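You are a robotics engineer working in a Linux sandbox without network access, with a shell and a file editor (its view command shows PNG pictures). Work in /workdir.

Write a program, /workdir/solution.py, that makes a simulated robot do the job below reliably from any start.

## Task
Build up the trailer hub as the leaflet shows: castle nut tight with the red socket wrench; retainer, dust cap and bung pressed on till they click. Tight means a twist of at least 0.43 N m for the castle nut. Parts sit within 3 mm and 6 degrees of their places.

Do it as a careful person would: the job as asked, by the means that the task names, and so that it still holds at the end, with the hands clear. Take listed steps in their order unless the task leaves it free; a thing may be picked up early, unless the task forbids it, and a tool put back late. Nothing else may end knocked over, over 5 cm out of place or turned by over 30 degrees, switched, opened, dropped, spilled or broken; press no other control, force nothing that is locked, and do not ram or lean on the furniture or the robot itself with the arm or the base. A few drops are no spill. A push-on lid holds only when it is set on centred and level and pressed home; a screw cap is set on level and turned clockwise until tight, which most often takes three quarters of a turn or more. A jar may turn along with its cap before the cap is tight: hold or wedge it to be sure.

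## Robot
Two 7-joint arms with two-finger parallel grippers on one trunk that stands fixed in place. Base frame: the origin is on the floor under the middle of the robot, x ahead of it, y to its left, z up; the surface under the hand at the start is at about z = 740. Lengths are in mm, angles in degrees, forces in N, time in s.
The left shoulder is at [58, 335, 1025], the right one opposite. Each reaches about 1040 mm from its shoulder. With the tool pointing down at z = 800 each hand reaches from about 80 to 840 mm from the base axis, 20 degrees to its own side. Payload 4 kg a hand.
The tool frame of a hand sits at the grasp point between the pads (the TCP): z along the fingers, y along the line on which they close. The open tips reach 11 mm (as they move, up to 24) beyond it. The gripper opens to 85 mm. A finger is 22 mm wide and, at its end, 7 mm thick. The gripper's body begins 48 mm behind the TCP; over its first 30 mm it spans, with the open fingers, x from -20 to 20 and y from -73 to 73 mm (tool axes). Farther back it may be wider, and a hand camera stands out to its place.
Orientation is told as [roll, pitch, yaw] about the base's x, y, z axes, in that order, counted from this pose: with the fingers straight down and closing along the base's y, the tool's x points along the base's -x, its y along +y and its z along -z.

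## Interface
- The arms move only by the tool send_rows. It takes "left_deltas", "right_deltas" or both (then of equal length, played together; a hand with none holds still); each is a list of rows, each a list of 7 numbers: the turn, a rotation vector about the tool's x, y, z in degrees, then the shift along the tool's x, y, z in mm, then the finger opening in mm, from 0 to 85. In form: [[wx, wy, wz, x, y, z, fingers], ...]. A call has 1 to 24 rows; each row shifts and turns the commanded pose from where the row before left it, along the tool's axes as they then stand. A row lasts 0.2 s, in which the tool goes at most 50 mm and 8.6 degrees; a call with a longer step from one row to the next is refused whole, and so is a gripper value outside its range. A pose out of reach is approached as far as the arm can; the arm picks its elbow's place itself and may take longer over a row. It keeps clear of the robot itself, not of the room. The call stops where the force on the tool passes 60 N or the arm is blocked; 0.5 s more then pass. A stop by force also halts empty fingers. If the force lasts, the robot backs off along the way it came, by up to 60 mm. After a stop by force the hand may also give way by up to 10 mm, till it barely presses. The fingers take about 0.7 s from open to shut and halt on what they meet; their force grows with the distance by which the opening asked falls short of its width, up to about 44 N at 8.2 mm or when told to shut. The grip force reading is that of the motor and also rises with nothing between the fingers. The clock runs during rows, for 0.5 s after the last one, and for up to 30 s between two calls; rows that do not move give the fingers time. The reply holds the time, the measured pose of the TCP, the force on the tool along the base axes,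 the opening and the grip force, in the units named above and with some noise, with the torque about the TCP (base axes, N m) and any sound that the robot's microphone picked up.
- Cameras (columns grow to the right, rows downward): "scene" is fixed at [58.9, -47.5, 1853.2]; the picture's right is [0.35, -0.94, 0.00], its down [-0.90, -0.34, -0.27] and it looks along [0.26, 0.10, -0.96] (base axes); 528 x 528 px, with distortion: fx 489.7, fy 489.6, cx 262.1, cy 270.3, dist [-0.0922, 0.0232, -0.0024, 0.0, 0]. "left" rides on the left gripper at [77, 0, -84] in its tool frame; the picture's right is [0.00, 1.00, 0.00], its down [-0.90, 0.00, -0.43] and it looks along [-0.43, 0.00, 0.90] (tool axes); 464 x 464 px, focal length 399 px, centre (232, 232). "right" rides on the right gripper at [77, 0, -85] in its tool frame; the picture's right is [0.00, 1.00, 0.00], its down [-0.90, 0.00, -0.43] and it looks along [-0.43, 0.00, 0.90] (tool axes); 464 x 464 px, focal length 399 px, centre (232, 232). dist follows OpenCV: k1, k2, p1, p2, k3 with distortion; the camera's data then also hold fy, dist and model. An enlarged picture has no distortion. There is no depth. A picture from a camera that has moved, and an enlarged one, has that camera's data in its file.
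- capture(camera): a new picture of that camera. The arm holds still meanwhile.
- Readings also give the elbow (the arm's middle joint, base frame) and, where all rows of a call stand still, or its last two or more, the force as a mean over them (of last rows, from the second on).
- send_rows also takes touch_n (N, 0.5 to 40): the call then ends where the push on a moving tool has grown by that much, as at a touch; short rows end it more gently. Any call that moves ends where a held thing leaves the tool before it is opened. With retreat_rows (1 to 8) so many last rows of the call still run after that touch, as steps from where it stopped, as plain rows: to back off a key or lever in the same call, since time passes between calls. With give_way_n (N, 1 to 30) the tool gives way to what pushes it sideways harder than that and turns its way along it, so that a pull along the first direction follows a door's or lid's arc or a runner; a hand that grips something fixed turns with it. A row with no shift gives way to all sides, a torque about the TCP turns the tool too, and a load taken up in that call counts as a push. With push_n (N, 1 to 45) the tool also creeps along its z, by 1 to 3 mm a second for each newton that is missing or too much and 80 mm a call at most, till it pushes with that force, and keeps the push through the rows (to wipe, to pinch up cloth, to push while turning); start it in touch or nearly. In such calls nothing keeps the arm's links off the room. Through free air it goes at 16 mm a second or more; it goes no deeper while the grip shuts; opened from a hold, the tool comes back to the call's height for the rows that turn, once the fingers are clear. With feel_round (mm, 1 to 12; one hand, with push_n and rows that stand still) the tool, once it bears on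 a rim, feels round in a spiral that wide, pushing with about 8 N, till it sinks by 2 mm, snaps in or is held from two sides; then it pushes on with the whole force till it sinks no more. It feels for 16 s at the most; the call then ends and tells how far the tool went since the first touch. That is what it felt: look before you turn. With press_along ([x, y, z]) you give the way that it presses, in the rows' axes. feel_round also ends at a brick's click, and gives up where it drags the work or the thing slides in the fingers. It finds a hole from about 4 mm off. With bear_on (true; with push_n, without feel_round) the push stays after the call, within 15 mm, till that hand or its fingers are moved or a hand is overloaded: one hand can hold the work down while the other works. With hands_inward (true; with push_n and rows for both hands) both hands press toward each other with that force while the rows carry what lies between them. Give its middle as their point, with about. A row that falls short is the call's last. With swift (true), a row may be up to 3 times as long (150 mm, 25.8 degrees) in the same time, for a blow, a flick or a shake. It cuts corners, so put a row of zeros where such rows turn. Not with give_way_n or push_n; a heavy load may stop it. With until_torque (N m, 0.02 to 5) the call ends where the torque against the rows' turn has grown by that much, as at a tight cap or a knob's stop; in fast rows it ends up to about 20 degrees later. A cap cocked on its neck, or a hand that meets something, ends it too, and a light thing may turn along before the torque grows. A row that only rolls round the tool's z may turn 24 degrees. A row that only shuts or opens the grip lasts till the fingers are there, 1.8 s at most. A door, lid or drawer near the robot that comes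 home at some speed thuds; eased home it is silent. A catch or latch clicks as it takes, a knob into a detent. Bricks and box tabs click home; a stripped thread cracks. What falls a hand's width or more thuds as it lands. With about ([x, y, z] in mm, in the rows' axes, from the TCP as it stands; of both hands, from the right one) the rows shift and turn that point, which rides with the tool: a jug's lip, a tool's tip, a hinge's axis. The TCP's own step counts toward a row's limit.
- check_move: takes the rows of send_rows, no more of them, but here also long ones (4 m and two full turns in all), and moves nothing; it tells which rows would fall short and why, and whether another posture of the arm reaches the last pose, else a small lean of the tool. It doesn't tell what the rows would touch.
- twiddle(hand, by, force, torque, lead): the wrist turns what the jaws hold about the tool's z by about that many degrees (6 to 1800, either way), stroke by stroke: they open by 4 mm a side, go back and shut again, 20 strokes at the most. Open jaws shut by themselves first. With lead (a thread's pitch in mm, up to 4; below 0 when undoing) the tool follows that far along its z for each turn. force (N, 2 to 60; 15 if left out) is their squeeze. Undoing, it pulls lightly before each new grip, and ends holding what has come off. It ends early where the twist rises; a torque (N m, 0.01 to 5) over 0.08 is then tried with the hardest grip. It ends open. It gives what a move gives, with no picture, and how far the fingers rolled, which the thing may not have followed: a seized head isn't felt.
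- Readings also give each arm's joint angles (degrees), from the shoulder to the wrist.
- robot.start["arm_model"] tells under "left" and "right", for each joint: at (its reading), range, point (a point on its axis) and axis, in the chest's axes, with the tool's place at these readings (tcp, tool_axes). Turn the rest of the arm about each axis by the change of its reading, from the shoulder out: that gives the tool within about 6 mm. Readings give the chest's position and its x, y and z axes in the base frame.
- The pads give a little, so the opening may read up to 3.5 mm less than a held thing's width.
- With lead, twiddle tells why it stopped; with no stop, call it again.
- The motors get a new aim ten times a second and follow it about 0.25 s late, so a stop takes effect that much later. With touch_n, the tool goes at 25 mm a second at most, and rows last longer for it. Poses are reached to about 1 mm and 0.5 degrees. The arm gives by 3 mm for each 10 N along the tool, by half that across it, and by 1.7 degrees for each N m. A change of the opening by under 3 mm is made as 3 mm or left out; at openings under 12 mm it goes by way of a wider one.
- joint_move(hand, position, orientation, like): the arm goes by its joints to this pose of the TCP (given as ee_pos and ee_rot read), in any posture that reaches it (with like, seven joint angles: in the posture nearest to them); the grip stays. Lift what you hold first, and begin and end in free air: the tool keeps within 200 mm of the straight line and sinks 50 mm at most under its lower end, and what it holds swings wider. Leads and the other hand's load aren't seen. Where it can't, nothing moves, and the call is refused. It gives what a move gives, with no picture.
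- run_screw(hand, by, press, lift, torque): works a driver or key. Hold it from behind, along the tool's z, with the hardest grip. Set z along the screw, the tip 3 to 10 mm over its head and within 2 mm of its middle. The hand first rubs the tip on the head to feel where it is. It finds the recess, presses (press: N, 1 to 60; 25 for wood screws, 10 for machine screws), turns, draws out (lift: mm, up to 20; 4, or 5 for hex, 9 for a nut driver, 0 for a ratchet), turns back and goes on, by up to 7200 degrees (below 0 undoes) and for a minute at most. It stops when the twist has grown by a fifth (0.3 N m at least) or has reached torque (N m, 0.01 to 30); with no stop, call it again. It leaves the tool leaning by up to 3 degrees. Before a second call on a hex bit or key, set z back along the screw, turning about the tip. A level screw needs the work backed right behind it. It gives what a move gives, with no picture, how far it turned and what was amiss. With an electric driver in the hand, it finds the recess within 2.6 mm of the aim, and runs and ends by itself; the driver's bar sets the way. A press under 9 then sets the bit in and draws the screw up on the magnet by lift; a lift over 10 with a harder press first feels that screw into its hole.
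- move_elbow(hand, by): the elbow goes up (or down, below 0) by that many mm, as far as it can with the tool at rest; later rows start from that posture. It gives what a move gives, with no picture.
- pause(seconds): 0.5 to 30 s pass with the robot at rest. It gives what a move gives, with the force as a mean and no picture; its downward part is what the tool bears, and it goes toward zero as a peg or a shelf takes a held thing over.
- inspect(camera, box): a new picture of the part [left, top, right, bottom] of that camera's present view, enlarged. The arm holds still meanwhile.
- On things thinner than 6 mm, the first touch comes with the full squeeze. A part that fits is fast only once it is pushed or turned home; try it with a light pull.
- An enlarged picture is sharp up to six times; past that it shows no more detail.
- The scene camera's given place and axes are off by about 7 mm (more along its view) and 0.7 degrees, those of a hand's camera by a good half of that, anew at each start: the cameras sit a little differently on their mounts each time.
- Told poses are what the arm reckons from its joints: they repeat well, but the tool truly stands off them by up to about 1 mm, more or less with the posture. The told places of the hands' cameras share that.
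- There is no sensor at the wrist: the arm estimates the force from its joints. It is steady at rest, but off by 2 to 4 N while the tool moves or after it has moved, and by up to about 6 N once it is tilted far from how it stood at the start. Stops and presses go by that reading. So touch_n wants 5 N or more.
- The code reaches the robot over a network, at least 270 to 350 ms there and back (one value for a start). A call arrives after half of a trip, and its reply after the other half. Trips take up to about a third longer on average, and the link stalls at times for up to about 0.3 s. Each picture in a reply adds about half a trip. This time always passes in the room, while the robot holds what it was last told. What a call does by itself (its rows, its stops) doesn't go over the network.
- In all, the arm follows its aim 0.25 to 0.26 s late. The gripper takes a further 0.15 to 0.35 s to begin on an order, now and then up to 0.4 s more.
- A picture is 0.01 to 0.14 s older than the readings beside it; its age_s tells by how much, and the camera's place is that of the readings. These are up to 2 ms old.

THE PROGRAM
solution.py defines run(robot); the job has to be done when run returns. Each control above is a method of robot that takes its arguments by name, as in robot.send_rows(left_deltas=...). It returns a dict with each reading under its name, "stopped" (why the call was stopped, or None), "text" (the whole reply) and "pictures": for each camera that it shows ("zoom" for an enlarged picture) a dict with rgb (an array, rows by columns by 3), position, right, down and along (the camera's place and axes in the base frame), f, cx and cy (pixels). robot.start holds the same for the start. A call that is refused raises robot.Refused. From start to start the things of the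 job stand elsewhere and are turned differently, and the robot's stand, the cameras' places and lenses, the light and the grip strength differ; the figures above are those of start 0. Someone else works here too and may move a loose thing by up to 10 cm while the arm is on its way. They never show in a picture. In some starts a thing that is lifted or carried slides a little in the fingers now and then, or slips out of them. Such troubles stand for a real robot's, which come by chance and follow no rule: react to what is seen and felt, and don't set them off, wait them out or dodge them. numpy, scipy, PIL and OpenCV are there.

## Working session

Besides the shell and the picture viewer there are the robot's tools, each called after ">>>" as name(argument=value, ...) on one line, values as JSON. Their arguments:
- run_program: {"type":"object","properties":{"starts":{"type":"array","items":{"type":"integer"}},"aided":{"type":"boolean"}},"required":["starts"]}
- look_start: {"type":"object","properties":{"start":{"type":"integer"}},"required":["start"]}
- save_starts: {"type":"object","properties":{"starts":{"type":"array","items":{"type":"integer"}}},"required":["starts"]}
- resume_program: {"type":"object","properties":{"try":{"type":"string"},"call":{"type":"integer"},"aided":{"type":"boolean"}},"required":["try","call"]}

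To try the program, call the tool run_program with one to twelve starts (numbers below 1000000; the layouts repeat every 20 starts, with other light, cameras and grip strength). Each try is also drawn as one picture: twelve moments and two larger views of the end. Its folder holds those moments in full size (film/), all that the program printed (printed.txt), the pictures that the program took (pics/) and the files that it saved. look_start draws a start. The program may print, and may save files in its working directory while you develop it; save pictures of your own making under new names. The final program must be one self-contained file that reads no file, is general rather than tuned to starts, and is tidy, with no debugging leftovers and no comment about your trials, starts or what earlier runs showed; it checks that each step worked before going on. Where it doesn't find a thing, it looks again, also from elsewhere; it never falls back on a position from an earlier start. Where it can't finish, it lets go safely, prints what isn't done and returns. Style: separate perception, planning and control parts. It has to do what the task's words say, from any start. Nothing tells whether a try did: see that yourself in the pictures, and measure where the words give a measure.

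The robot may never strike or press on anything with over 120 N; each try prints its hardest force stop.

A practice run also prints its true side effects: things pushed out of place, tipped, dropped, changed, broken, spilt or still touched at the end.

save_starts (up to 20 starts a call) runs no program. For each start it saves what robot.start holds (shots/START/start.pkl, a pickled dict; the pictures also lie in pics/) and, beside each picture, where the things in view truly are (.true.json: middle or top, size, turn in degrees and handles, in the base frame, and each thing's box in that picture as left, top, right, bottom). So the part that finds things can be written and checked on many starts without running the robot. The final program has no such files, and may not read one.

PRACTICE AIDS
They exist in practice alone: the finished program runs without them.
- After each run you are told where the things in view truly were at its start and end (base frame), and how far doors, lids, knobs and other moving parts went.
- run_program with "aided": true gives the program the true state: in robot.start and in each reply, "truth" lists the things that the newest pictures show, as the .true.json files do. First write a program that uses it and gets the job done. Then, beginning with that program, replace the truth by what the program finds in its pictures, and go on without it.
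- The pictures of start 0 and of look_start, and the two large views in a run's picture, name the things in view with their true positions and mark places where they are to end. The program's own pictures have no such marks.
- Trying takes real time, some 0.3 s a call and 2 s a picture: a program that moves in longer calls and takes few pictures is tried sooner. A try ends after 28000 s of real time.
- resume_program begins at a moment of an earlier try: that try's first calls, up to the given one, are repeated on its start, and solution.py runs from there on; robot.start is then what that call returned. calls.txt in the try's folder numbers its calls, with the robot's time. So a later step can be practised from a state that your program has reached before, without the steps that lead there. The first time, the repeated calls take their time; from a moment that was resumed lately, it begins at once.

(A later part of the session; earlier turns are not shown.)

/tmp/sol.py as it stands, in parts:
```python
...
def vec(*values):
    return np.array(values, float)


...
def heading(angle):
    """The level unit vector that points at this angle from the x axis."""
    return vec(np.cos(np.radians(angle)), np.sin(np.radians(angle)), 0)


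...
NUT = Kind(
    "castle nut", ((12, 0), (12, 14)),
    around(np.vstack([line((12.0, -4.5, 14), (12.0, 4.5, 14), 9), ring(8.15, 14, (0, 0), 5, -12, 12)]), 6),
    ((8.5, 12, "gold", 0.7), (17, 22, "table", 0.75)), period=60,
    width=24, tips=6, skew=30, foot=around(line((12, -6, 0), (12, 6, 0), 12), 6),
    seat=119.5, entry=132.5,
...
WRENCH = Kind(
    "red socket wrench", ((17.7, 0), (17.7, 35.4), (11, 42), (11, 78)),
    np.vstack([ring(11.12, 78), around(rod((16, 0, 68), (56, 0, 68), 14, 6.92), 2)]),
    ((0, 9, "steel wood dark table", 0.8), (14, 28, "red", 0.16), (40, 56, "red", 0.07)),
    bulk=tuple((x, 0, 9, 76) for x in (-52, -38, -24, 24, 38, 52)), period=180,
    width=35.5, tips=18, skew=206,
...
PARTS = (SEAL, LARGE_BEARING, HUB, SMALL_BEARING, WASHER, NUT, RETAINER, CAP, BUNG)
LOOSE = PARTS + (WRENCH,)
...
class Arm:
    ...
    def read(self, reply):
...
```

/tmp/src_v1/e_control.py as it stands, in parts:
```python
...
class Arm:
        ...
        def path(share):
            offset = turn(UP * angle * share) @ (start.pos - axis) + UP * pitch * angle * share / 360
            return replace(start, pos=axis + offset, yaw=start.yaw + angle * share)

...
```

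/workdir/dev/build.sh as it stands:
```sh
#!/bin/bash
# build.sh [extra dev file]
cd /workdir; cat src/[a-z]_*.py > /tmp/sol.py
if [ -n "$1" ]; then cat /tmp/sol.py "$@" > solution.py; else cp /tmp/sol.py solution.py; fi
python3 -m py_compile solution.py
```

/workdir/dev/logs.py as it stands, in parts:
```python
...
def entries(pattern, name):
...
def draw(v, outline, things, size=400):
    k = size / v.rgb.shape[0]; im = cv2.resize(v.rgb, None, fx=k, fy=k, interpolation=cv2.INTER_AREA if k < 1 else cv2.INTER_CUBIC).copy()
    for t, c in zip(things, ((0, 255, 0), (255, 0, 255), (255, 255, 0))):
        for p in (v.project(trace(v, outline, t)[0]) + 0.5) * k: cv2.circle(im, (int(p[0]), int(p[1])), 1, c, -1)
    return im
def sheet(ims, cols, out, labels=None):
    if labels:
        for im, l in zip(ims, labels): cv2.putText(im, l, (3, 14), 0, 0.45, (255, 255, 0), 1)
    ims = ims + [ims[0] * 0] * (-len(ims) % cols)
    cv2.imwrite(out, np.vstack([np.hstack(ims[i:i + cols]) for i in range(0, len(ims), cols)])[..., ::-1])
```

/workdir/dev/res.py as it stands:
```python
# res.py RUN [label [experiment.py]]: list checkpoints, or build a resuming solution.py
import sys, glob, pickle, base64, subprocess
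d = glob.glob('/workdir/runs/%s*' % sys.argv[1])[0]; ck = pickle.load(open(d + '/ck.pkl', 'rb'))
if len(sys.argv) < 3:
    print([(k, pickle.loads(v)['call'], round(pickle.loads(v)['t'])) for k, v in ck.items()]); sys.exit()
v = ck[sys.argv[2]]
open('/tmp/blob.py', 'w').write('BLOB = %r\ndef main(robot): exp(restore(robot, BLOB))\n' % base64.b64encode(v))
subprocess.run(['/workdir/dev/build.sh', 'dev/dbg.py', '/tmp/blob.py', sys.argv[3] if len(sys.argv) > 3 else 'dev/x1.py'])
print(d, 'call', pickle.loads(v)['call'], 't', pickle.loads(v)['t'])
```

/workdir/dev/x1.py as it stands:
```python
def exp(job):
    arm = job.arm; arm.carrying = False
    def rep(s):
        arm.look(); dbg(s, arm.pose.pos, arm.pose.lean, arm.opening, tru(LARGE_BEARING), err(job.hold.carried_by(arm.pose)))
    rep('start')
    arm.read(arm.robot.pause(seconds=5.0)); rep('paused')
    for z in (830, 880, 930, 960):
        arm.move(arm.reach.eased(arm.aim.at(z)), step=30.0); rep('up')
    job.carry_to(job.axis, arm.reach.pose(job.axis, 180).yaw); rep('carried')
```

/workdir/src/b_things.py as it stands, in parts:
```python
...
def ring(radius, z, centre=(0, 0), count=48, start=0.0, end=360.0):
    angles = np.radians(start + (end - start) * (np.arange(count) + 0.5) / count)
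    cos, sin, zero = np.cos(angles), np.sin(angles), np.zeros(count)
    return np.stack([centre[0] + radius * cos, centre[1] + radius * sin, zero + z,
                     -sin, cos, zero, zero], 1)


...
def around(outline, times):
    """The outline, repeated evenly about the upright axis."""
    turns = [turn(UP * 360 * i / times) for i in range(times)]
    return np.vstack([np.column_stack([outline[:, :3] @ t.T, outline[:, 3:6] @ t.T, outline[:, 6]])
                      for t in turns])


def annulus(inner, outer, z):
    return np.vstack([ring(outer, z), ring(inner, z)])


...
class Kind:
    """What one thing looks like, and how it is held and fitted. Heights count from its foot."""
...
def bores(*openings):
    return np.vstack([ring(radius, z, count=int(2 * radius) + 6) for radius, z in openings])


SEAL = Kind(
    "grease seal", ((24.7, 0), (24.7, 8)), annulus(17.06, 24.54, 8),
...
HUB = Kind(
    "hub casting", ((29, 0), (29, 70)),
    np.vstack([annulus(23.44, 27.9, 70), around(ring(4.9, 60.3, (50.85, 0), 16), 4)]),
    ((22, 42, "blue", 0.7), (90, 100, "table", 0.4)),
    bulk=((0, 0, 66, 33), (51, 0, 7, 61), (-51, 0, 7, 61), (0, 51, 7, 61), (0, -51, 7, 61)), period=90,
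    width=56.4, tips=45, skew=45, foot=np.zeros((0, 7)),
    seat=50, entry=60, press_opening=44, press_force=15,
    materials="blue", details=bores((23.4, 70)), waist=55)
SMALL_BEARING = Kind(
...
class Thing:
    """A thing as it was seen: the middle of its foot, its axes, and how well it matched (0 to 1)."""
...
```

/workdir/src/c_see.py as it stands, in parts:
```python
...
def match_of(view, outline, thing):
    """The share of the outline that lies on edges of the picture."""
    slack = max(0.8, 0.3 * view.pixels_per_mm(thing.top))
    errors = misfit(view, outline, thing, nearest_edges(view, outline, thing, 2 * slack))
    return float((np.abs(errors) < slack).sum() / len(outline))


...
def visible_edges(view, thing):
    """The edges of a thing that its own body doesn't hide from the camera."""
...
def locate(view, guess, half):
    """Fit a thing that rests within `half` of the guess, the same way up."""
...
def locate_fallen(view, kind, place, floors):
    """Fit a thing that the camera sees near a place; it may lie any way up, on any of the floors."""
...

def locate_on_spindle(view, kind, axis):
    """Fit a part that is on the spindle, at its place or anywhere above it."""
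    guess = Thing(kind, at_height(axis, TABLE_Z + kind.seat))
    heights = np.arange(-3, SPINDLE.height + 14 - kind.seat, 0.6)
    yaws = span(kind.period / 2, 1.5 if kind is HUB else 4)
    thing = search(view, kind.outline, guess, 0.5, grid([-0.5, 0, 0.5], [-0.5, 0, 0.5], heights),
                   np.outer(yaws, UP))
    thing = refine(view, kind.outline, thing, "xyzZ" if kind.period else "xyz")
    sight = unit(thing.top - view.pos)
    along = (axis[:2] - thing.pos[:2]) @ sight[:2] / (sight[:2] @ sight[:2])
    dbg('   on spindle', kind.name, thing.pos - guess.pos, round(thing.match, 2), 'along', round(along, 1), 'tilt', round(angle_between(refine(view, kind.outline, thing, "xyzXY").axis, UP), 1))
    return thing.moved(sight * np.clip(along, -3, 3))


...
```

```bash
cd /workdir/runs; grep -v '^ *File\|^ *[~^]' 039_start6/dbg.txt | cut -c1-220 | sed -n '/== hub/,$p' | head -40; echo =====; cat 039_start9/dbg.txt | cut -c1-200 | sed -n '/== wrench/,/== nut ret/p'
```

```text
 244 == hub casting
 244   grasp left [528.9 335.5 740. ] roll 174 lean 0.0 gap 116
 248   grasp left [525.1 336.  740. ] roll 174 lean 0.0 gap 115
 256   close 0.81 e(-0.0 -0.0 0.0 y1 t0) moved [-0.1  1.   0. ]
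 265   gripped [0.2 0.2 0.4] 56.4 [ 2.4 -1.1  0.7]
 267   carry [830, 830, 830, 830, 846, 887, 929, 970, 970, 970, 970, 968]
 270    stop [547.6 211.  882.8] [ 1.5 -0.9 -1.3] stopped in row 11 (left hand): the held thing left the tool; the commanded pose is now the
 270   SLIPPED [547.6 211.  882.8] 0.0
 272   grasp left [547.4 211.1 740. ] roll 149 lean 0.0 gap 45
 276   grasp left [548.7 234.9 740. ] roll 147 lean 0.0 gap 65
 278   fallen? [548.7 234.9 754.5] 0.47 2 e(0.5 -1.1 0.0 y35 t0)
 311 survey [('spindl', 0.99), ('red so', 0.91), ('rubber', 0.83), ('dust c', 0.96), ('castle', 0.88), ('nut re', 0.79), ('small ', 0.73)]
 311   grasp left [585.2 214.7 740. ] roll 148 lean 0.0 gap 44
 322   fallen? [585.2 214.7 754.5] 0.34 95 e(19.4 -3.3 -2.8 y-15 t0)
 322   grasp left [543.4 269.9 740. ] roll 143 lean 0.0 gap 82
 333   fallen? [543.4 269.9 754.5] 0.45 0 e(0.2 -0.2 0.0 y-27 t0)
 333   grasp left [537.2 230.4 740. ] roll 147 lean 0.0 gap 63
 343   fallen? [537.2 230.4 754.5] 0.45 0 e(-0.0 -0.0 0.0 y7 t0)
 343   grasp left [549.3 230.4 740. ] roll 147 lean 0.0 gap 64
 353   fallen? [549.3 230.4 754.5] 0.44 1 e(-0.3 -0.6 0.0 y11 t0)
 386 survey [('spindl', 1.0), ('red so', 0.85), ('rubber', 0.94), ('dust c', 0.95), ('castle', 0.93), ('nut re', 0.78), ('small ', 0.74)]
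 386   grasp left [534.2 225.5 740. ] roll 148 lean 0.0 gap 57
 398   fallen? [534.2 225.5 754.5] 0.43 2 e(0.2 -1.2 0.0 y30 t0)
 398   grasp left [536.5 201.4 740. ] roll 151 lean 0.0 gap 35
 408   fallen? [536.5 201.4 754.5] 0.33 179 e(7.3 -9.9 -0.0 y30 t0)
 408   grasp left [536.6 232.9 740. ] roll 147 lean 0.0 gap 65
 418   fallen? [536.6 232.9 754.5] 0.45 1 e(-0.3 -0.6 0.0 y-19 t0)
 418   grasp left [546.3 232.9 740. ] roll 147 lean 0.0 gap 65
 427   fallen? [546.3 232.9 754.5] 0.46 3 e(0.5 -1.5 0.0 y0 t0)
 461 survey [('spindl', 1.0), ('red so', 0.95), ('rubber', 0.78), ('dust c', 0.95), ('castle', 0.93), ('nut re', 0.86), ('small ', 0.76)]
 461   grasp left [520.9 233.3 740. ] roll 147 lean 0.0 gap 59
 472   fallen? [520.9 233.3 754.5] 0.46 1 e(0.5 -0.1 0.0 y38 t0)
 472   grasp left [517.7 235.  740. ] roll 147 lean 0.0 gap 55
 482   fallen? [517.7 235.  754.5] 0.46 0 e(0.1 -0.0 0.0 y14 t0)
 482   grasp left [556.9 250.9 740. ] roll 145 lean 0.0 gap 72
 491   fallen? [556.9 250.9 754.5] 0.43 0 e(-0.1 -0.7 0.0 y-22 t0)
 491 Traceback (most recent call last):
    try: main(Spy(robot))
    Job(robot).build()
    self.fit(kind)
=====
 650 == wrench
 652    on spindle castle nut [ 0.3 -1.2  3.1] 0.89 along 2.3 tilt 0.3
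 652   seen 0.89 over seat 1.1 e(0.1 -0.4 -0.4 y1 t0)
 652   grasp right [ 580.4 -456.6  740. ] roll 243 lean 0.0 gap 152
 662   grasp right [ 582.  -461.3  740. ] roll 244 lean 0.0 gap 156
 670   close 0.99 e(0.7 0.5 0.0 y-0 t0) moved [-0.3 -0.2  0. ]
 679   gripped [-0.4  0.1  0.2] 34.7 [-1.6  0.7  0.8]
 681   carry [805, 805, 805, 805, 805, 811, 853, 885, 925, 937, 945, 944]
 690    held [0.3 0.6 0.3] 0.94 swung [0.4 0.6 0.3] 0.94 ang 0.1
 690   hold 0.94 [0.3 0.6 0.3] e(-0.4 -0.4 0.2 y-0 t0)
 700   lowered 135.2 [  0.1  -0.9 -13.8] [ 0.3 -0.4 -3.2]
 706    stop [ 529.7 -100.8  902.6] [ 0.1  0.3 -2. ] stopped in row 4 (right hand): it sank and bears again, or is held from two sides; the com
 707   felt 121.2 [ -1.5   0.  -27.8] [ 0.2  0.1 -2.3]
 717   turned -69.9 0.09 0
 724   turned -89.0 -0.03 0
 732   turned -107.9 0.07 0
 739   turned -126.8 -0.02 0
 746   turned -145.7 -0.02 0
 753   turned -164.8 0.01 0
 760   turned -184.0 0.01 0
 768   turned -202.6 -0.03 0
 775   turned -221.5 0.04 0
 782   turned -240.7 -0.05 0
 789   turned -259.6 -0.07 0
 796   turned -278.6 -0.03 0
 804   turned -297.6 0.03 0
 808   turned -305.2 -0.02 0
 809   eased -303.7 -0.12 [-0.2  0.  -3.6]
 811    held [ 0.8 -1.5  0. ] 0.91 swung [ 0.9 -1.5  0.4] 0.94 ang 0.6
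 811   hold 0.91 [ 0.8 -1.5  0. ] e(0.0 -1.2 0.6 y-1 t0)
 811   carry [945, 945, 945, 945, 945, 945, 945, 945, 945, 945, 945, 944]
 821    held [-0.6  1.1 -0.1] 0.9 swung [-0.4  1.1  0.3] 0.97 ang 0.7
 821   hold 0.9 [-0.6  1.1 -0.1] e(-0.4 0.2 1.1 y-1 t1)
 830   lowered 132.8 [ -0.4  -0.2 -16.2] [-1.3  0.4 -2.1]
 837    stop [ 530.5 -101.4  901.8] [-1.5  0.7 -2.1] stopped in row 4 (right hand): it sank and bears again, or is held from two sides; the com
 838   felt 120.4 [ -1.5  -1.  -28.6] [-3.1 -0.7  4.1]
 848   turned -22.3 -0.01 0
 855   turned -41.0 0.07 0
 864   turned -59.9 0.12 0
 872   turned -78.7 0.28 0
 880    stop [ 529.5 -101.6  900.8] [-1.1  0.6 -2.1] stopped in row 22 (right hand): the torque grew by the amount asked; the commanded pose is
 882   turned -93.4 -0.09 4
 885   turned -93.8 0.25 3
 887   turned -94.5 0.41 2
 890   turned -95.5 0.54 1
 893   turned -96.5 0.56 0
 894    stop [ 529.6 -101.4  900.9] [-0.8 -0.4 -3.2] stopped in row 3 (right hand): the torque grew by the amount asked; the commanded pose is 
 896   turned -96.8 -0.09 4
 898   turned -97.5 0.34 3
 901   turned -98.1 0.68 2
 903   turned -99.3 0.63 1
 906   turned -100.3 0.64 0
 907    stop [ 529.6 -101.4  901. ] [-0.5 -0.1 -2.8] stopped in row 3 (right hand): the torque grew by the amount asked; the commanded pose is 
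 909   turned -101.0 0.2 4
 912   turned -101.3 0.34 3
 915   turned -103.1 0.8 2
 917   turned -103.7 0.58 1
 920   turned -104.8 0.87 0
 921    stop [ 529.6 -101.2  901.1] [-0.7 -0.9 -3.5] stopped in row 3 (right hand): the torque grew by the amount asked; the commanded pose is 
 923   turned -105.4 0.24 4
 926   turned -106.0 0.71 3
 928   turned -107.3 1.12 2
 930   eased -102.9 -0.07 [-2.   0.3 -3.3]
 931    held [ 2.3  1.1 -1. ] 0.78 swung [ 3.3  1.2 -0. ] 0.86 ang 2.0
 931   hold 0.78 [ 2.3  1.1 -1. ] e(1.7 1.5 1.5 y1 t0)
 931   carry [945, 945, 945, 915, 867, 834, 805, 805, 805, 805, 805, 800]
 940    held [-0.2 -2.4 -0.6] 0.78 swung [ 0.6 -2.2  0.3] 0.9 ang 1.9
 940   hold 0.9 [ 0.6 -2.2  0.3] e(0.3 -1.5 0.7 y-0 t2)
 946   set down 0.8 [-1.4  0.4 -2.1]
 952 == nut retainer
```

```bash
cd /workdir/runs; grep -v '^ *File\|^ *[~^]' 039_start2/dbg.txt | cut -c1-170 | sed -n '/== grease/,/^ 524/p' | grep -v ' held \| on spindle' ; grep -c . 039_start2/calls.txt; head -3 039_start2/calls.txt
```

```text
  92 == grease seal
  92   grasp left [417.6 229.3 740. ] roll 150 lean 0.0 gap 32
  96   grasp left [419.5 235.7 740. ] roll 150 lean 0.0 gap 26
 106   close 0.71 e(-0.3 -0.3 0.0 t0) moved [ 0.2 -0.   0. ]
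 111   gripped [0.4 0.1 0.2] 37.2 [ 0.6 -1.5  3.4]
 113   carry [785, 785, 793, 819, 845, 872, 899, 926, 930, 930, 930, 926]
 118   hold 0.83 [ 0.   0.5 -0.1] e(-1.0 -0.5 -0.4 t0)
 125   lowered 74.8 [ -0.7  -0.2 -74.2] [ 0.2 -0.5 -0.9]
 130   seen 0.76 over seat 0.3 e(-0.4 -0.7 -0.2 t0)
 155    pressed [426.7  50.9 821.6] [-5.9  2.3 51.9] 38.4 False
 159   left -1.9
 162   seen 0.76 over seat -1.8 e(-0.5 0.2 -1.3 t0)
 162 == large bearing
 162   grasp right [281.9 172.4 740. ] roll 180 lean 0.0 gap 29
 173   grasp right [283.  171.6 740. ] roll 180 lean 0.0 gap 28
 184   close 0.95 e(0.5 -1.4 0.5 t0) moved [0.5 1.1 0. ]
 190   gripped [-0.5 -0.3  0.2] 42.3 [ 2.5  0.1 -2. ]
 192   carry [785, 785, 791, 811, 840, 869, 897, 926, 930, 930, 930, 925]
 196   hold 0.96 [-0.1  1.4  0.1] e(1.1 -0.9 0.7 t0)
 208   lowered 74.8 [  0.   -0.2 -74.2] [ 0.4  0.9 -1.6]
 213   seen 0.75 over seat 14.9 e(0.9 -1.4 -1.1 t0)
 231    pressed [430.6  48.4 842.1] [-1.1 -2.3 43.5] 28.1 False
 235   left 5.0
 255    pressed [431.2  49.  836.9] [-3.8 -4.4 44.4] 27.2 False
 259   left -0.2
 262   seen 0.73 over seat -0.9 e(0.6 -1.2 -0.9 t0)
 262 == hub casting
 262   grasp left [422.7 379.3 740. ] roll 146 lean 0.0 gap 92
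 271   grasp left [425.1 385.5 740. ] roll 145 lean 0.0 gap 93
 280   close 0.88 e(0.3 -0.6 0.0 y0 t0) moved [ 0.2 -0.1  0. ]
 289   gripped [ 0.4 -0.  -0.2] 56.4 [ 1.1 -2.6  0.9]
 290   carry [825, 825, 825, 825, 825, 830, 881, 932, 970, 970, 970, 967]
 298   hold 0.92 [ 0.1  0.  -0.1] e(-0.6 -0.4 0.5 y1 t0)
 308   lowered 50.4 [  0.    0.3 -98.6] [ 1.9 -1.9 -6.9]
 313   seen 0.94 over seat 0.3 e(-0.4 -0.2 0.3 y0 t0)
 325    pressed [430.3  50.3 881.8] [-1.6  1.2 21.5] 44.0 False
 328   left 0.0
 330   seen 0.94 over seat 0.5 e(-0.2 -0.4 0.5 y-0 t0)
 330 == small bearing
 330   grasp left [289.7 405.2 740. ] roll 180 lean -4.0 gap 225
 337   grasp left [290.1 406.  740. ] roll 180 lean -4.0 gap 226
 348   close 1.0 e(-0.5 -0.2 0.5 t0) moved [ 0.4 -0.2  0. ]
 354   gripped [-0.3 -0.4  0.1] 38.8 [ 1.5 -1.5  1. ]
 356   carry [795, 795, 795, 795, 795, 795, 795, 801, 867, 907, 935, 934]
 364   hold 0.86 [ 0.4  0.5 -0.1] e(-0.5 -0.6 0.0 t0)
 370   lowered 112.3 [  0.3  -0.4 -36.7] [ 1.6 -1.   1.1]
 374   seen 0.93 over seat 10.6 e(-0.1 -0.3 -0.9 t0)
 389    pressed [429.1  49.8 881. ] [-3.2  0.  43.6] 18.0 False
 392   left 0.9
 395   seen 0.81 over seat 0.8 e(-0.1 -0.3 -0.7 t1)
 395 == spindle washer
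 395   grasp left [319.2 -91.9 758. ] roll 180 lean 0.0 gap 30
 399   grasp left [319.9 -90.6 758. ] roll 180 lean 0.0 gap 33
 408   close 1.0 e(-0.3 -0.5 0.0 t0) moved [-0.1  0.1  0. ]
 416   gripped [ 0.2  0.4 -0.1] 32.8 [ 0.8 -1.7  0.1]
 417   carry [785, 797, 824, 851, 878, 895, 901, 927, 930, 930, 930, 927]
 420   SLIPPED [367.2 -41.6 876.9] 0.0
 422   grasp left [367.4 -41.8 740. ] roll 140 lean 0.0 gap -6
 426   grasp left [361.2 -49.4 740. ] roll 90 lean 0.0 gap 0
 429   fallen? [361.2 -49.4 748.2] 0.96 179 e(-0.6 0.1 -0.0 t0)
 429   grasp left [361.3 -47.9 744. ] roll 90 lean 0.0 gap -1
 429   tip 179 roll 90 lean 0.0 0
 440   close 0.96 e(-0.8 -0.1 -0.0 t0) moved [-0.1 -0.2  0. ]
 451   gripped [-0.  -0.3  0.1] 32.8 [ 1.7 -1.7  0.4]
 453   carry [861, 895, 912, 930, 930, 930, 903, 893, 843, 793, 785, 784]
 465   set down -0.4 [ 0.4 -1.4  0. ]
 468   not yet
 471   grasp left [549.2 220.  740. ] roll 180 lean 0.0 gap 51
 474   grasp left [550.6 220.2 740. ] roll 180 lean 0.0 gap 51
 476   fallen? [550.6 220.2 748.2] 0.92 180 e(-0.2 -0.3 -0.0 t0)
 476   tip 180 roll 121 lean -36.0 90.0
 488   close 0.0 e(-89.2 -20.3 -0.0 t0) moved [-7. -8.  0.]
 488   not yet
 492   grasp left [548.8 220.7 740. ] roll 180 lean 0.0 gap 51
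 494   grasp left [647. 235. 740.] roll 20 lean 0.0 gap 21
 500   fallen? [647.  235.  748.2] 0.94 0 e(0.4 0.1 0.0 t0)
 500   grasp left [647.4 235.1 740. ] roll 20 lean 0.0 gap 21
 512   close 0.91 e(0.1 -0.2 0.0 t0) moved [-0.3 -0.3  0. ]
 518   gripped [0.5 0.6 3.8] 0.0 [ 1.5 -0.9  0.2]
 520   not yet
 524   grasp left [647.4 235.1 740. ] roll 20 lean 0.0 gap 21
332
1 5.5 s send_rows
2 6.9 s send_rows
3 12.6 s send_rows
```

View /workdir/runs/039_start2/film.png

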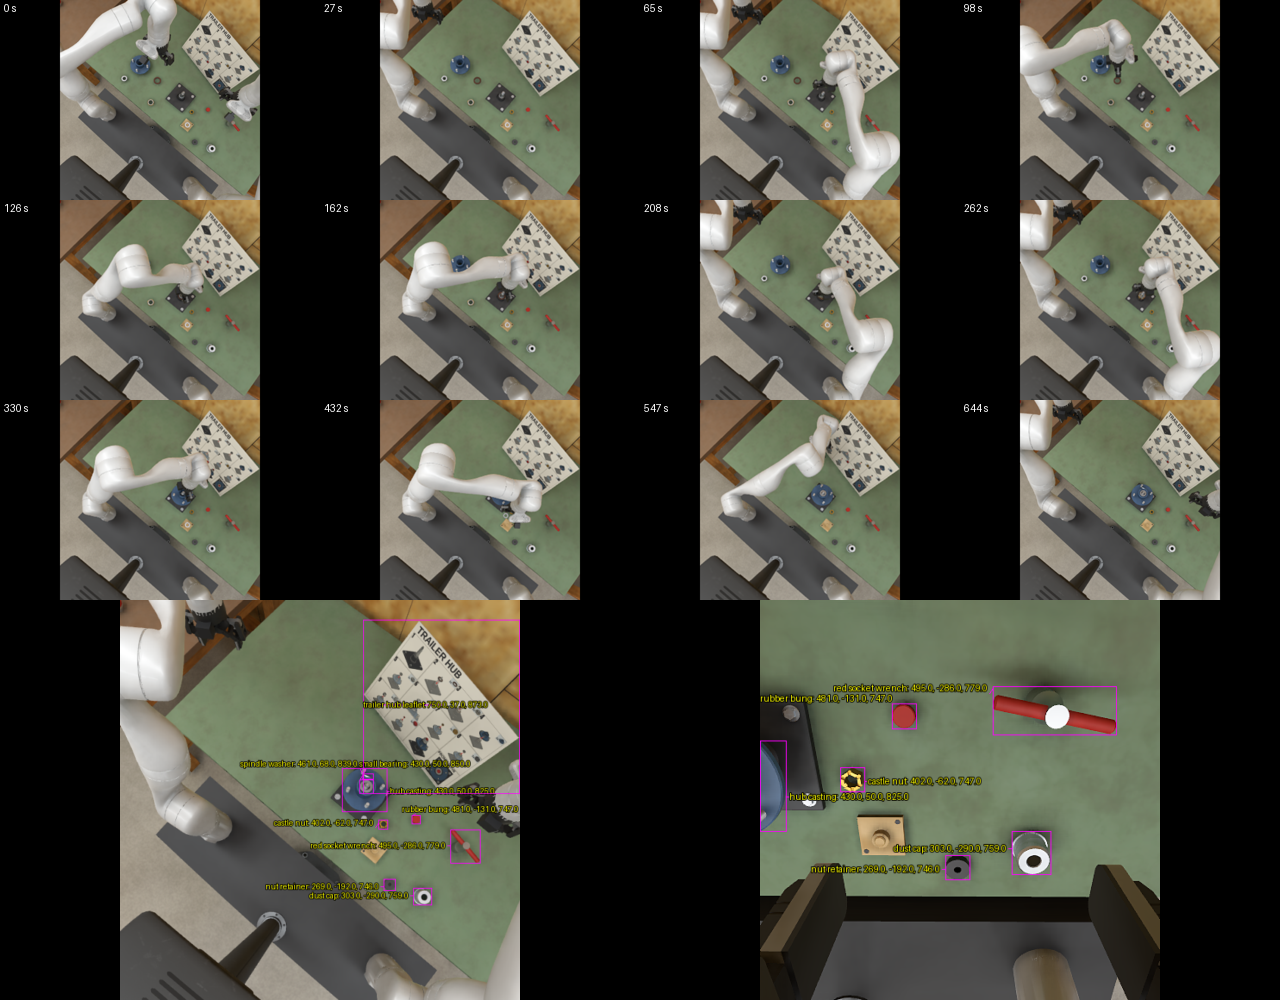

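```bash
cd /workdir/runs; ls 039_start2/pics | grep png | tail -22 | tr '\n' ' '; echo; ls 039_start5/pics | grep png | sed -n 28,60p | tr '\n' ' '; echo; ls 039_start6/pics | grep png | sed -n 30,46p | tr '\n' ' '; cat ../dev/mont.py
```

```text
333_left.png 335_left.png 336_zoom.png 338_left.png 339_zoom.png 345_left.png 347_left.png 348_zoom.png 350_left.png 351_zoom.png 353_left.png 354_zoom.png 357_left.png 358_zoom.png 361_left.png 363_left.png 365_left.png 367_left.png 370_right.png 372_right.png 374_right.png 377_right.png 
075_left.png 076_zoom.png 079_left.png 080_zoom.png 085_right.png 089_zoom.png 098_zoom.png 111_zoom.png 129_zoom.png 133_right.png 136_zoom.png 148_right.png 150_right.png 151_zoom.png 155_zoom.png 173_right.png 175_right.png 176_zoom.png 180_zoom.png 197_right.png 199_right.png 200_zoom.png 204_zoom.png 220_right.png 222_right.png 223_zoom.png 225_right.png 226_zoom.png 229_right.png 230_zoom.png 232_right.png 233_zoom.png 236_right.png 
119_zoom.png 129_zoom.png 136_zoom.png 160_zoom.png 164_left.png 167_zoom.png 180_left.png 182_left.png 183_zoom.png 187_left.png 189_left.png 191_left.png 193_left.png 196_right.png 199_right.png 201_right.png 203_right.png import sys,glob
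from PIL import Image, ImageDraw
def mont(fs,out,cols=4,size=None):
    ims=[Image.open(f).convert('RGB') for f in fs]
    w=size or ims[0].size[0]
    rows=(len(ims)+cols-1)//cols
    W=Image.new('RGB',(w*cols,w*rows))
    for j,(im,f) in enumerate(zip(ims,fs)):
        im=im.resize((w,int(w*im.size[1]/im.size[0])),Image.LANCZOS)
        ImageDraw.Draw(im).text((3,3),f.split('/')[-1][:-4],fill=(255,255,0))
        W.paste(im,((j%cols)*w,(j//cols)*w))
    W.save(out)
if __name__=='__main__':
    mont(sys.argv[4:],sys.argv[1],int(sys.argv[2]),int(sys.argv[3]))
```

```bash
cd /workdir/runs; python3 ../dev/mont.py /tmp/h.png 3 464 039_start2/pics/333_left.png 039_start2/pics/335_left.png 039_start2/pics/338_left.png 039_start2/pics/357_left.png 039_start5/pics/223_zoom.png 039_start6/pics/183_zoom.png
```

```text
(no output)
```

View /tmp/h.png

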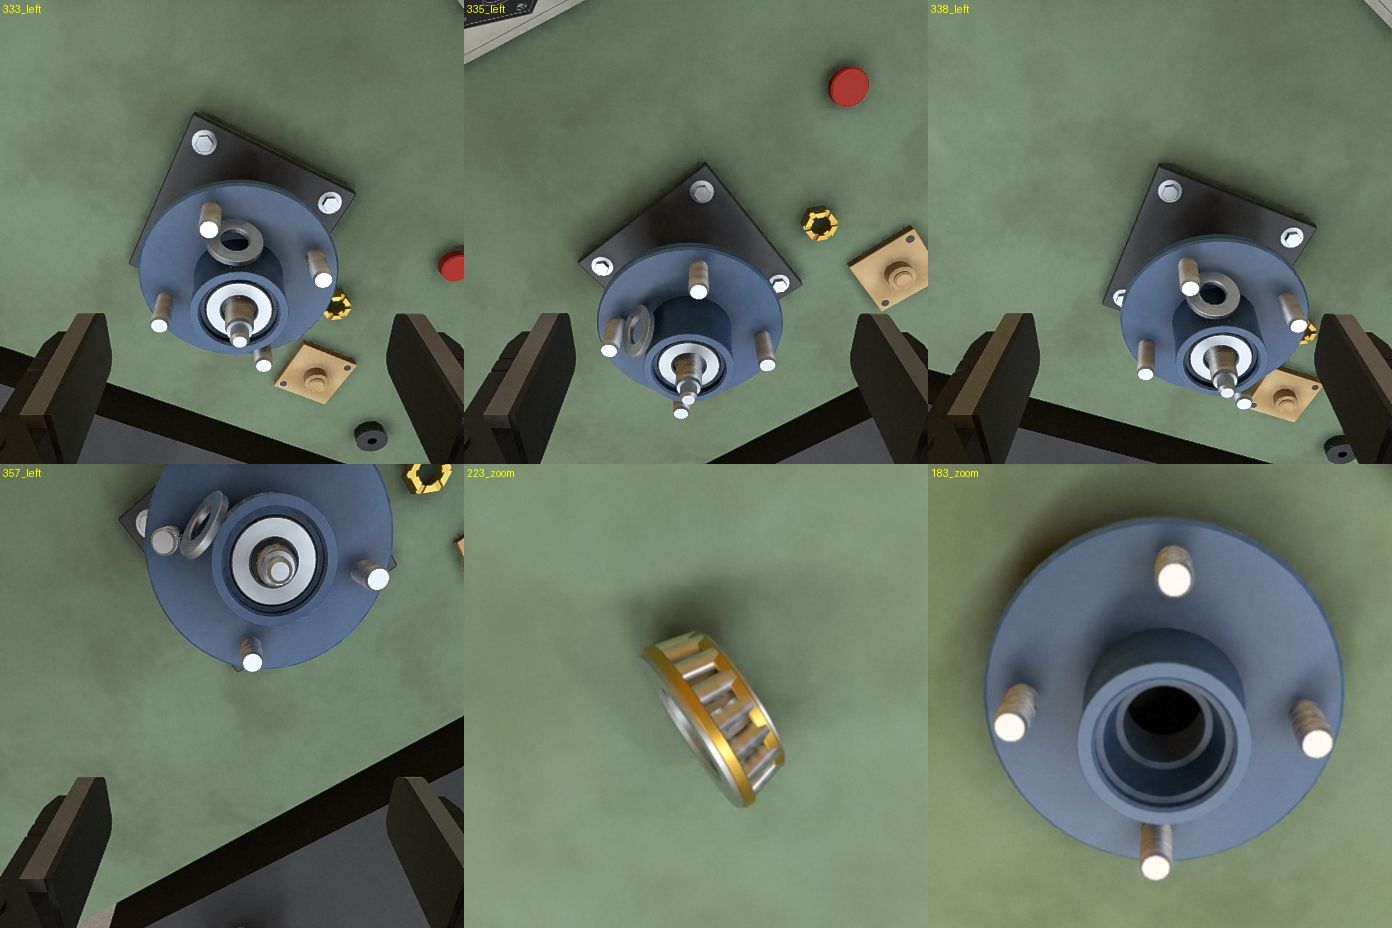

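```bash
cd /workdir/runs; awk '$2>498 && $2<553' 039_start2/calls.txt | tr '\n' ';'; echo; ls 039_start2; ls 039_start2/pics | grep png | tail -40 | head -20 | tr '\n' ' '; python3 ../dev/res.py 039_start2; python3 ../dev/res.py 039_start5;  python3 ../dev/res.py 039_start6; python3 ../dev/res.py 039_start9; grep -n "pressed\|left -\?[0-9]\|seen\|==" 039_start9/dbg.txt | cut -c1-120
```

```text
262 500.0 s send_rows;263 500.4 s capture;264 501.1 s inspect;265 503.5 s send_rows;266 511.5 s send_rows;267 511.8 s inspect;268 513.1 s send_rows;269 514.1 s send_rows;270 515.7 s send_rows;271 518.5 s send_rows;272 520.3 s send_rows;273 523.8 s send_rows;274 525.3 s send_rows;275 525.7 s capture;276 527.2 s send_rows;277 527.5 s capture;278 528.2 s inspect;279 534.7 s send_rows;280 538.5 s send_rows;281 546.7 s send_rows;282 547.0 s inspect;283 549.0 s send_rows;284 550.0 s send_rows;285 551.7 s send_rows;
calls.txt
ck.pkl
dbg.txt
film
film.png
log.pkl
pics
printed.txt
solution.py
251_left.png 255_zoom.png 266_left.png 268_left.png 269_zoom.png 273_zoom.png 291_left.png 293_left.png 294_zoom.png 298_zoom.png 301_left.png 303_left.png 304_zoom.png 307_zoom.png 316_left.png 318_left.png 319_zoom.png 324_zoom.png 333_left.png 335_left.png [('fit_grease_seal', 43, 92), ('lower_onto_spindle_grease_seal', 52, 113), ('seat_grease_seal', 61, 130), ('fit_large_bearing', 81, 162), ('lower_onto_spindle_large_bearing', 93, 192), ('seat_large_bearing', 106, 213), ('fit_hub_casting', 140, 262), ('lower_onto_spindle_hub_casting', 153, 290), ('seat_hub_casting', 164, 313), ('fit_small_bearing', 175, 330), ('lower_onto_spindle_small_bearing', 186, 356), ('seat_small_bearing', 196, 374), ('fit_spindle_washer', 212, 395), ('lower_onto_spindle_spindle_washer', 224, 417), ('lower_onto_spindle_spindle_washer+',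 286, 553)]
[('fit_grease_seal', 63, 128), ('lower_onto_spindle_grease_seal', 76, 160), ('seat_grease_seal', 89, 181), ('fit_large_bearing', 105, 205), ('lower_onto_spindle_large_bearing', 116, 230)]
[('fit_grease_seal', 43, 93), ('lower_onto_spindle_grease_seal', 57, 122), ('seat_grease_seal', 70, 144), ('fit_large_bearing', 89, 172), ('lower_onto_spindle_large_bearing', 102, 198), ('seat_large_bearing', 110, 214), ('fit_hub_casting', 132, 244), ('lower_onto_spindle_hub_casting', 144, 267)]
[('fit_grease_seal', 44, 92), ('lower_onto_spindle_grease_seal', 58, 118), ('seat_grease_seal', 69, 136), ('fit_large_bearing', 87, 163), ('lower_onto_spindle_large_bearing', 102, 189), ('seat_large_bearing', 112, 207), ('fit_hub_casting', 132, 234), ('lower_onto_spindle_hub_casting', 144, 256), ('seat_hub_casting', 157, 281), ('fit_small_bearing', 166, 296), ('lower_onto_spindle_small_bearing', 181, 324), ('seat_small_bearing', 192, 344), ('fit_spindle_washer', 215, 372), ('lower_onto_spindle_spindle_washer', 226, 393), ('seat_spindle_washer', 237, 410), ('fit_castle_nut', 251, 428), ('lower_onto_spindle_castle_nut', 270, 460), ('run_nut_down', 282, 489), ('tighten_nut', 312, 650), ('lower_onto_spindle_red_socket_wrench', 326, 681), ('pull_wrench_red_socket_wrench', 339, 708), ('lower_onto_spindle_red_socket_wrench+', 371, 811), ('pull_wrench_red_socket_wrench+', 384, 839), ('put_back_red_socket_wrench', 432, 931), ('fit_nut_retainer', 442, 952), ('lower_onto_spindle_nut_retainer', 452, 975), ('seat_nut_retainer', 463, 990), ('fit_dust_cap', 481, 1012), ('lower_onto_spindle_dust_cap', 493, 1035), ('seat_dust_cap', 502, 1050), ('fit_rubber_bung', 511, 1061), ('lower_onto_spindle_rubber_bung', 521, 1082), ('seat_rubber_bung', 529, 1095)]
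6:  92 == grease seal
16: 136   seen 0.46 over seat 5.0 e(1.1 -1.6 0.5 t10)
18: 156    pressed [529.1 -98.2 823. ] [-2.8  1.3  2.8] 35.9 False
20: 160   left -0.5
22: 163   seen 0.76 over seat -1.5 e(0.1 -0.5 -1.0 t0)
23: 163 == large bearing
33: 207   seen 0.71 over seat 16.7 e(0.3 -0.3 1.7 t1)
34: 228    pressed [ 530.1 -100.2  837. ] [-4.   0.8 48. ] 27.3 False
36: 232   left -0.1
38: 234   seen 0.74 over seat -0.9 e(0.2 -0.5 -0.9 t0)
39: 234 == hub casting
50: 281   seen 0.97 over seat 0.1 e(0.4 -0.7 0.1 y0 t0)
51: 291    pressed [ 530.2 -100.5  882.8] [-4.1  2.8 20.5] 41.7 False
52: 294   left 1.0
54: 296   seen 0.93 over seat -0.3 e(0.3 -0.3 -0.3 y0 t0)
55: 296 == small bearing
65: 344   seen 0.92 over seat 9.9 e(0.5 -0.1 -0.6 t1)
66: 366    pressed [529.9 -99.6 881.2] [-2.2  2.4 46.6] 18.3 False
67: 370   left 1.1
69: 372   seen 0.83 over seat 0.8 e(0.4 -0.3 0.3 t1)
70: 372 == spindle washer
80: 410   seen 0.8 over seat 1.3 e(0.6 0.0 0.3 t1)
81: 422    pressed [ 530.1 -100.2  884.9] [-2.4  2.2 15.7] 19.1 False
82: 425   left 0.8
84: 428   seen 0.79 over seat 0.5 e(0.5 -0.1 -0.5 t0)
85: 428 == castle nut
96: 489   seen 0.93 over seat 9.9 e(0.3 -0.5 0.4 y0 t0)
98: 490   seen 0.92 over seat 10.0 e(0.3 -0.5 0.5 y1 t0)
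101: 574   seen 0.93 over seat 4.6 e(0.3 -0.4 0.1 y0 t0)
104: 650   seen 0.92 over seat 1.1 e(0.1 -0.4 -0.4 y1 t0)
105: 650 == wrench
107: 652   seen 0.89 over seat 1.1 e(0.1 -0.4 -0.4 y1 t0)
174: 952 == nut retainer
184: 990   seen 0.81 over seat 0.5 e(1.4 -0.5 -0.5 t0)
186:1006    pressed [ 530.7 -100.   900.7] [-5.4 -1.9 37.3] 14.4 True
187:1009   left -0.5
189:1012   seen 0.76 over seat -0.4 e(1.3 -0.4 -0.4 t0)
190:1012 == dust cap
200:1050   seen 0.99 over seat 0.3 e(1.3 -0.3 -0.7 t0)
202:1056    pressed [ 530.4 -100.2  918.3] [-4.1 -1.5 14.4] 19.1 True
203:1058   left 0.2
205:1061   seen 0.99 over seat 0.2 e(1.5 -0.9 0.2 t0)
206:1061 == rubber bung
216:1095   seen 0.97 over seat 2.9 e(1.3 -0.4 -1.1 t2)
218:1108    pressed [ 530.5 -100.8  927.1] [-1.1 -0.5 24.2] 0.0 True
219:1110   left 0.1
221:1112   seen 0.97 over seat -0.5 e(1.6 -0.9 -0.5 t1)
```

```bash
cd /workdir/dev; cat > t_neg.py <<'E'
from logs import *
import collections,sys
P=collections.defaultdict(list);N=collections.defaultdict(list)
for pat in sys.argv[1].split(','):
  last={}
  for run,v,a,tr,t in entries(pat,'locate_on_spindle'):
    k,axis=a
    P[k.name].append(locate_on_spindle(v,k,axis).match); last[run,k]=(v,axis)
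  for (run,k),(v,axis) in last.items():
    if k in PARTS[:-1]:
        for n in [PARTS[PARTS.index(k)+1]]+[WRENCH]*(k is NUT):
            f=locate_on_spindle(v,n,axis); N[n.name].append((round(f.match,2),round(f.pos[2]-740-n.seat)))
for k in LOOSE: print(k.name,'pos',np.round(sorted(P[k.name])[:6],2).tolist(),'neg',sorted(N[k.name])[::-1][:5])
E
python3 t_neg.py '033*,039*'; grep -h "  hold " ../runs/033*/dbg.txt ../runs/039*/dbg.txt | awk '{print $3,$0}' | sort -n | head -20 | cut -c1-120; sed -n 14,20p ../runs/039_start9/dbg.txt
```

```text
grease seal pos [0.39, 0.42, 0.45, 0.46, 0.54, 0.59] neg []
large bearing pos [0.6, 0.71, 0.72, 0.73, 0.73, 0.73] neg [(0.38, 3), (0.35, 3), (0.34, -1), (0.33, 2), (0.33, 1)]
hub casting pos [0.92, 0.92, 0.93, 0.94, 0.94, 0.94] neg [(0.0, 100), (0.0, 97), (0.0, 94), (0.0, 92), (0.0, 90)]
small bearing pos [0.81, 0.82, 0.82, 0.83, 0.83, 0.84] neg [(0.38, 1), (0.38, 1), (0.36, 2), (0.36, 1), (0.35, 3)]
spindle washer pos [0.72, 0.74, 0.74, 0.75, 0.75, 0.76] neg [(0.46, 2), (0.39, 1), (0.35, 1), (0.34, 4), (0.33, 3)]
castle nut pos [0.86, 0.87, 0.88, 0.89, 0.89, 0.92] neg [(0.51, 3), (0.51, 3), (0.44, 4), (0.44, -2), (0.42, 3)]
nut retainer pos [0.74, 0.74, 0.76, 0.78, 0.79, 0.79] neg [(0.49, 1), (0.47, 0), (0.43, -2), (0.38, -2), (0.36, -2)]
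dust cap pos [0.95, 0.97, 0.98, 0.98, 0.98, 0.99] neg [(0.19, -4), (0.16, -5), (0.0, 29), (0.0, 17), (0.0, 9)]
rubber bung pos [0.42, 0.53, 0.72, 0.75, 0.96, 0.96] neg [(0.33, 4), (0.33, 3), (0.32, 3), (0.32, 3), (0.32, 2)]
red socket wrench pos [] neg [(0.0, 16), (0.0, 15), (0.0, 11), (0.0, 5), (0.0, 2)]
0.69  127   hold 0.69 [-0.9 -0.   0.6] e(-0.4 0.1 -1.0 t0)
0.71  125   hold 0.71 [-1.  -0.5  0. ] e(-0.1 0.3 -0.0 t1)
0.72  124   hold 0.72 [-2.3 -0.8  3.2] e(-0.4 1.5 -3.4 t0)
0.74  128   hold 0.74 [-0.4  0.4  0.3] e(-0.3 -0.5 -0.1 t0)
0.74  165   hold 0.74 [-0.2  0.   1.1] e(0.6 0.1 -0.6 t0)
0.76  319   hold 0.76 [ 0.1 -0.3 -0.3] e(-0.0 0.6 -0.0 y2 t0)
0.78  931   hold 0.78 [ 2.3  1.1 -1. ] e(1.7 1.5 1.5 y1 t0)
0.8  117   hold 0.8 [-1.1 -0.3  0.4] e(0.4 0.2 -0.4 t0)
0.81  125   hold 0.81 [-1.2 -0.3  1.3] e(-0.9 0.5 -1.2 t0)
0.81  284   hold 0.81 [ 0.2  0.2 -0.9] e(0.9 0.1 0.6 y-0 t1)
0.82  291   hold 0.82 [ 0.1 -0.4 -0.2] e(0.8 0.2 -0.1 y-1 t0)
0.82 1108   hold 0.82 [-0.7 -0.4  0.4] e(-0.8 -0.6 1.6 y-0 t0)
0.82 1210   hold 0.82 [-0.4 -0.4  0. ] e(1.0 1.9 0.8 y0 t1)
0.83  118   hold 0.83 [ 0.   0.5 -0.1] e(-1.0 -0.5 -0.4 t0)
0.83  271   hold 0.83 [0.5 1.  0.2] e(0.2 -0.2 0.0 y-0 t1)
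0.84  264   hold 0.84 [ 0.2 -0.5 -0.8] e(0.9 0.2 1.0 y0 t0)
0.85 1069   hold 0.85 [-5.8 -0.2  1.8] e(-1.7 1.5 -3.0 t1)
0.85 1148   hold 0.85 [ 1.3 -0.8 -0.9] e(0.4 0.5 0.3 t0)
0.86  164   hold 0.86 [ 0.6  0.9 -0.4] e(0.9 0.7 0.0 t0)
0.86  264   hold 0.86 [-0.1  0.5  1.5] e(1.0 0.4 0.6 y0 t0)
 131   lowered 75.0 [ -0.6   0.4 -74. ] [-0.3  0.4  2.2]
 136    on spindle grease seal [-0.4 -0.4  4.9] 0.46 along -0.1 tilt 1.9
 136   seen 0.46 over seat 5.0 e(1.1 -1.6 0.5 t10)
 156    stop [529.1 -98.2 823. ] [-2.8  1.3  2.8] stopped in row 1 (left hand): the arm was blocked; the commanded pose is now the measured 
 156    pressed [529.1 -98.2 823. ] [-2.8  1.3  2.8] 35.9 False
 158    stop [528.  -97.2 829. ] [-1.1 -0.2  1.2] stopped in row 1 (left hand): the held thing left the tool; the commanded pose is now the 
 160   left -0.5
```

```bash
cd /workdir; cp -r src /tmp/src_v2; python3 - <<'E'
p='src/b_things.py'; s=open(p).read()
s=s.replace('''    "hub casting", ((29, 0), (29, 70)),
    np.vstack([annulus(23.44, 27.9, 70), around(ring(4.9, 60.3, (50.85, 0), 16), 4)]),
    ((22, 42, "blue", 0.7), (90, 100, "table", 0.4)),
    bulk=((0, 0, 66, 33), (51, 0, 7, 61), (-51, 0, 7, 61), (0, 51, 7, 61), (0, -51, 7, 61)), period=90,
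''','''    "hub casting", ((29, 0), (29, 23), (65, 23.1), (65, 33), (28.5, 33.1), (28, 70)),
    np.vstack([annulus(23.44, 27.9, 70), STUD_TOPS]),
    ((22, 42, "blue", 0.7), (90, 100, "table", 0.4)),
    bulk=tuple((*(51 * heading(angle))[:2], 6, 61) for angle in range(0, 360, 90)), period=90,
''')
s=s.replace('materials="blue", details=bores((23.4, 70)), waist=55)','materials="blue", details=np.vstack([bores((23.4, 70)), STUD_TOPS]), waist=55)')
s=s.replace('SEAL = Kind(','STUD_TOPS = around(ring(4.9, 60.3, (50.85, 0), 16), 4)\n\nSEAL = Kind(')
open(p,'w').write(s)
E
dev/build.sh dev/dbg.py; cd dev; cat > /tmp/t.py <<'E'
import sys; sys.path.insert(0,'/workdir/dev')
from logs import *
ims=[]
for run,v,a,tr,t in entries('039*6','locate_fallen'):
    k,place,fl=a
    g=locate(v,Thing(k,vec(547,233,740)),20); E=visible_edges(v,g)
    print(g.match,g.pos,match_of(v,E,g),len(E),len(k.edges))
    if len(ims)<3: ims.append(draw(v,E,[g],500))
for run,v,a,tr,t in entries('039*5','locate_fallen'):
    k,place,fl=a
    if 375<t<382 or 235<t<243:
        f=locate_fallen(v,k,place,fl); print(f.match,f.tilt); ims.append(draw(v,visible_edges(v,f),[f],1000)[250:750,250:750].copy())
sheet(ims,3,'/tmp/h.png')
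E
python3 /tmp/t.py
```

```text
0.925 [547.  232.7 740. ] 0.5675675675675675 370 671
0.83125 [547.  231.8 740. ] 0.49606299212598426 381 671
0.8625 [547.4 232.6 740. ] 0.4664804469273743 358 671
0.9375 [547.  232.9 740. ] 0.5745257452574526 369 671
0.8625 [547.  232.4 740. ] 0.5188172043010753 372 671
0.90625 [547.  232.5 740. ] 0.5540540540540541 370 671
0.81875 [546.7 232.8 740. ] 0.4854111405835544 377 671
0.88125 [547.  232.6 740. ] 0.5694822888283378 367 671
0.88125 [547.1 232.4 740. ] 0.5579514824797843 371 671
0.8625 [547.3 232.6 740. ] 0.5662983425414365 362 671
0.85 [547.1 233.  740. ] 0.5512465373961218 361 671
0.89375 [547.1 232.4 740. ] 0.5135135135135135 370 671
0.8108108108108109 179.66139578006013
0.5564516129032258 109.5828496364577
```

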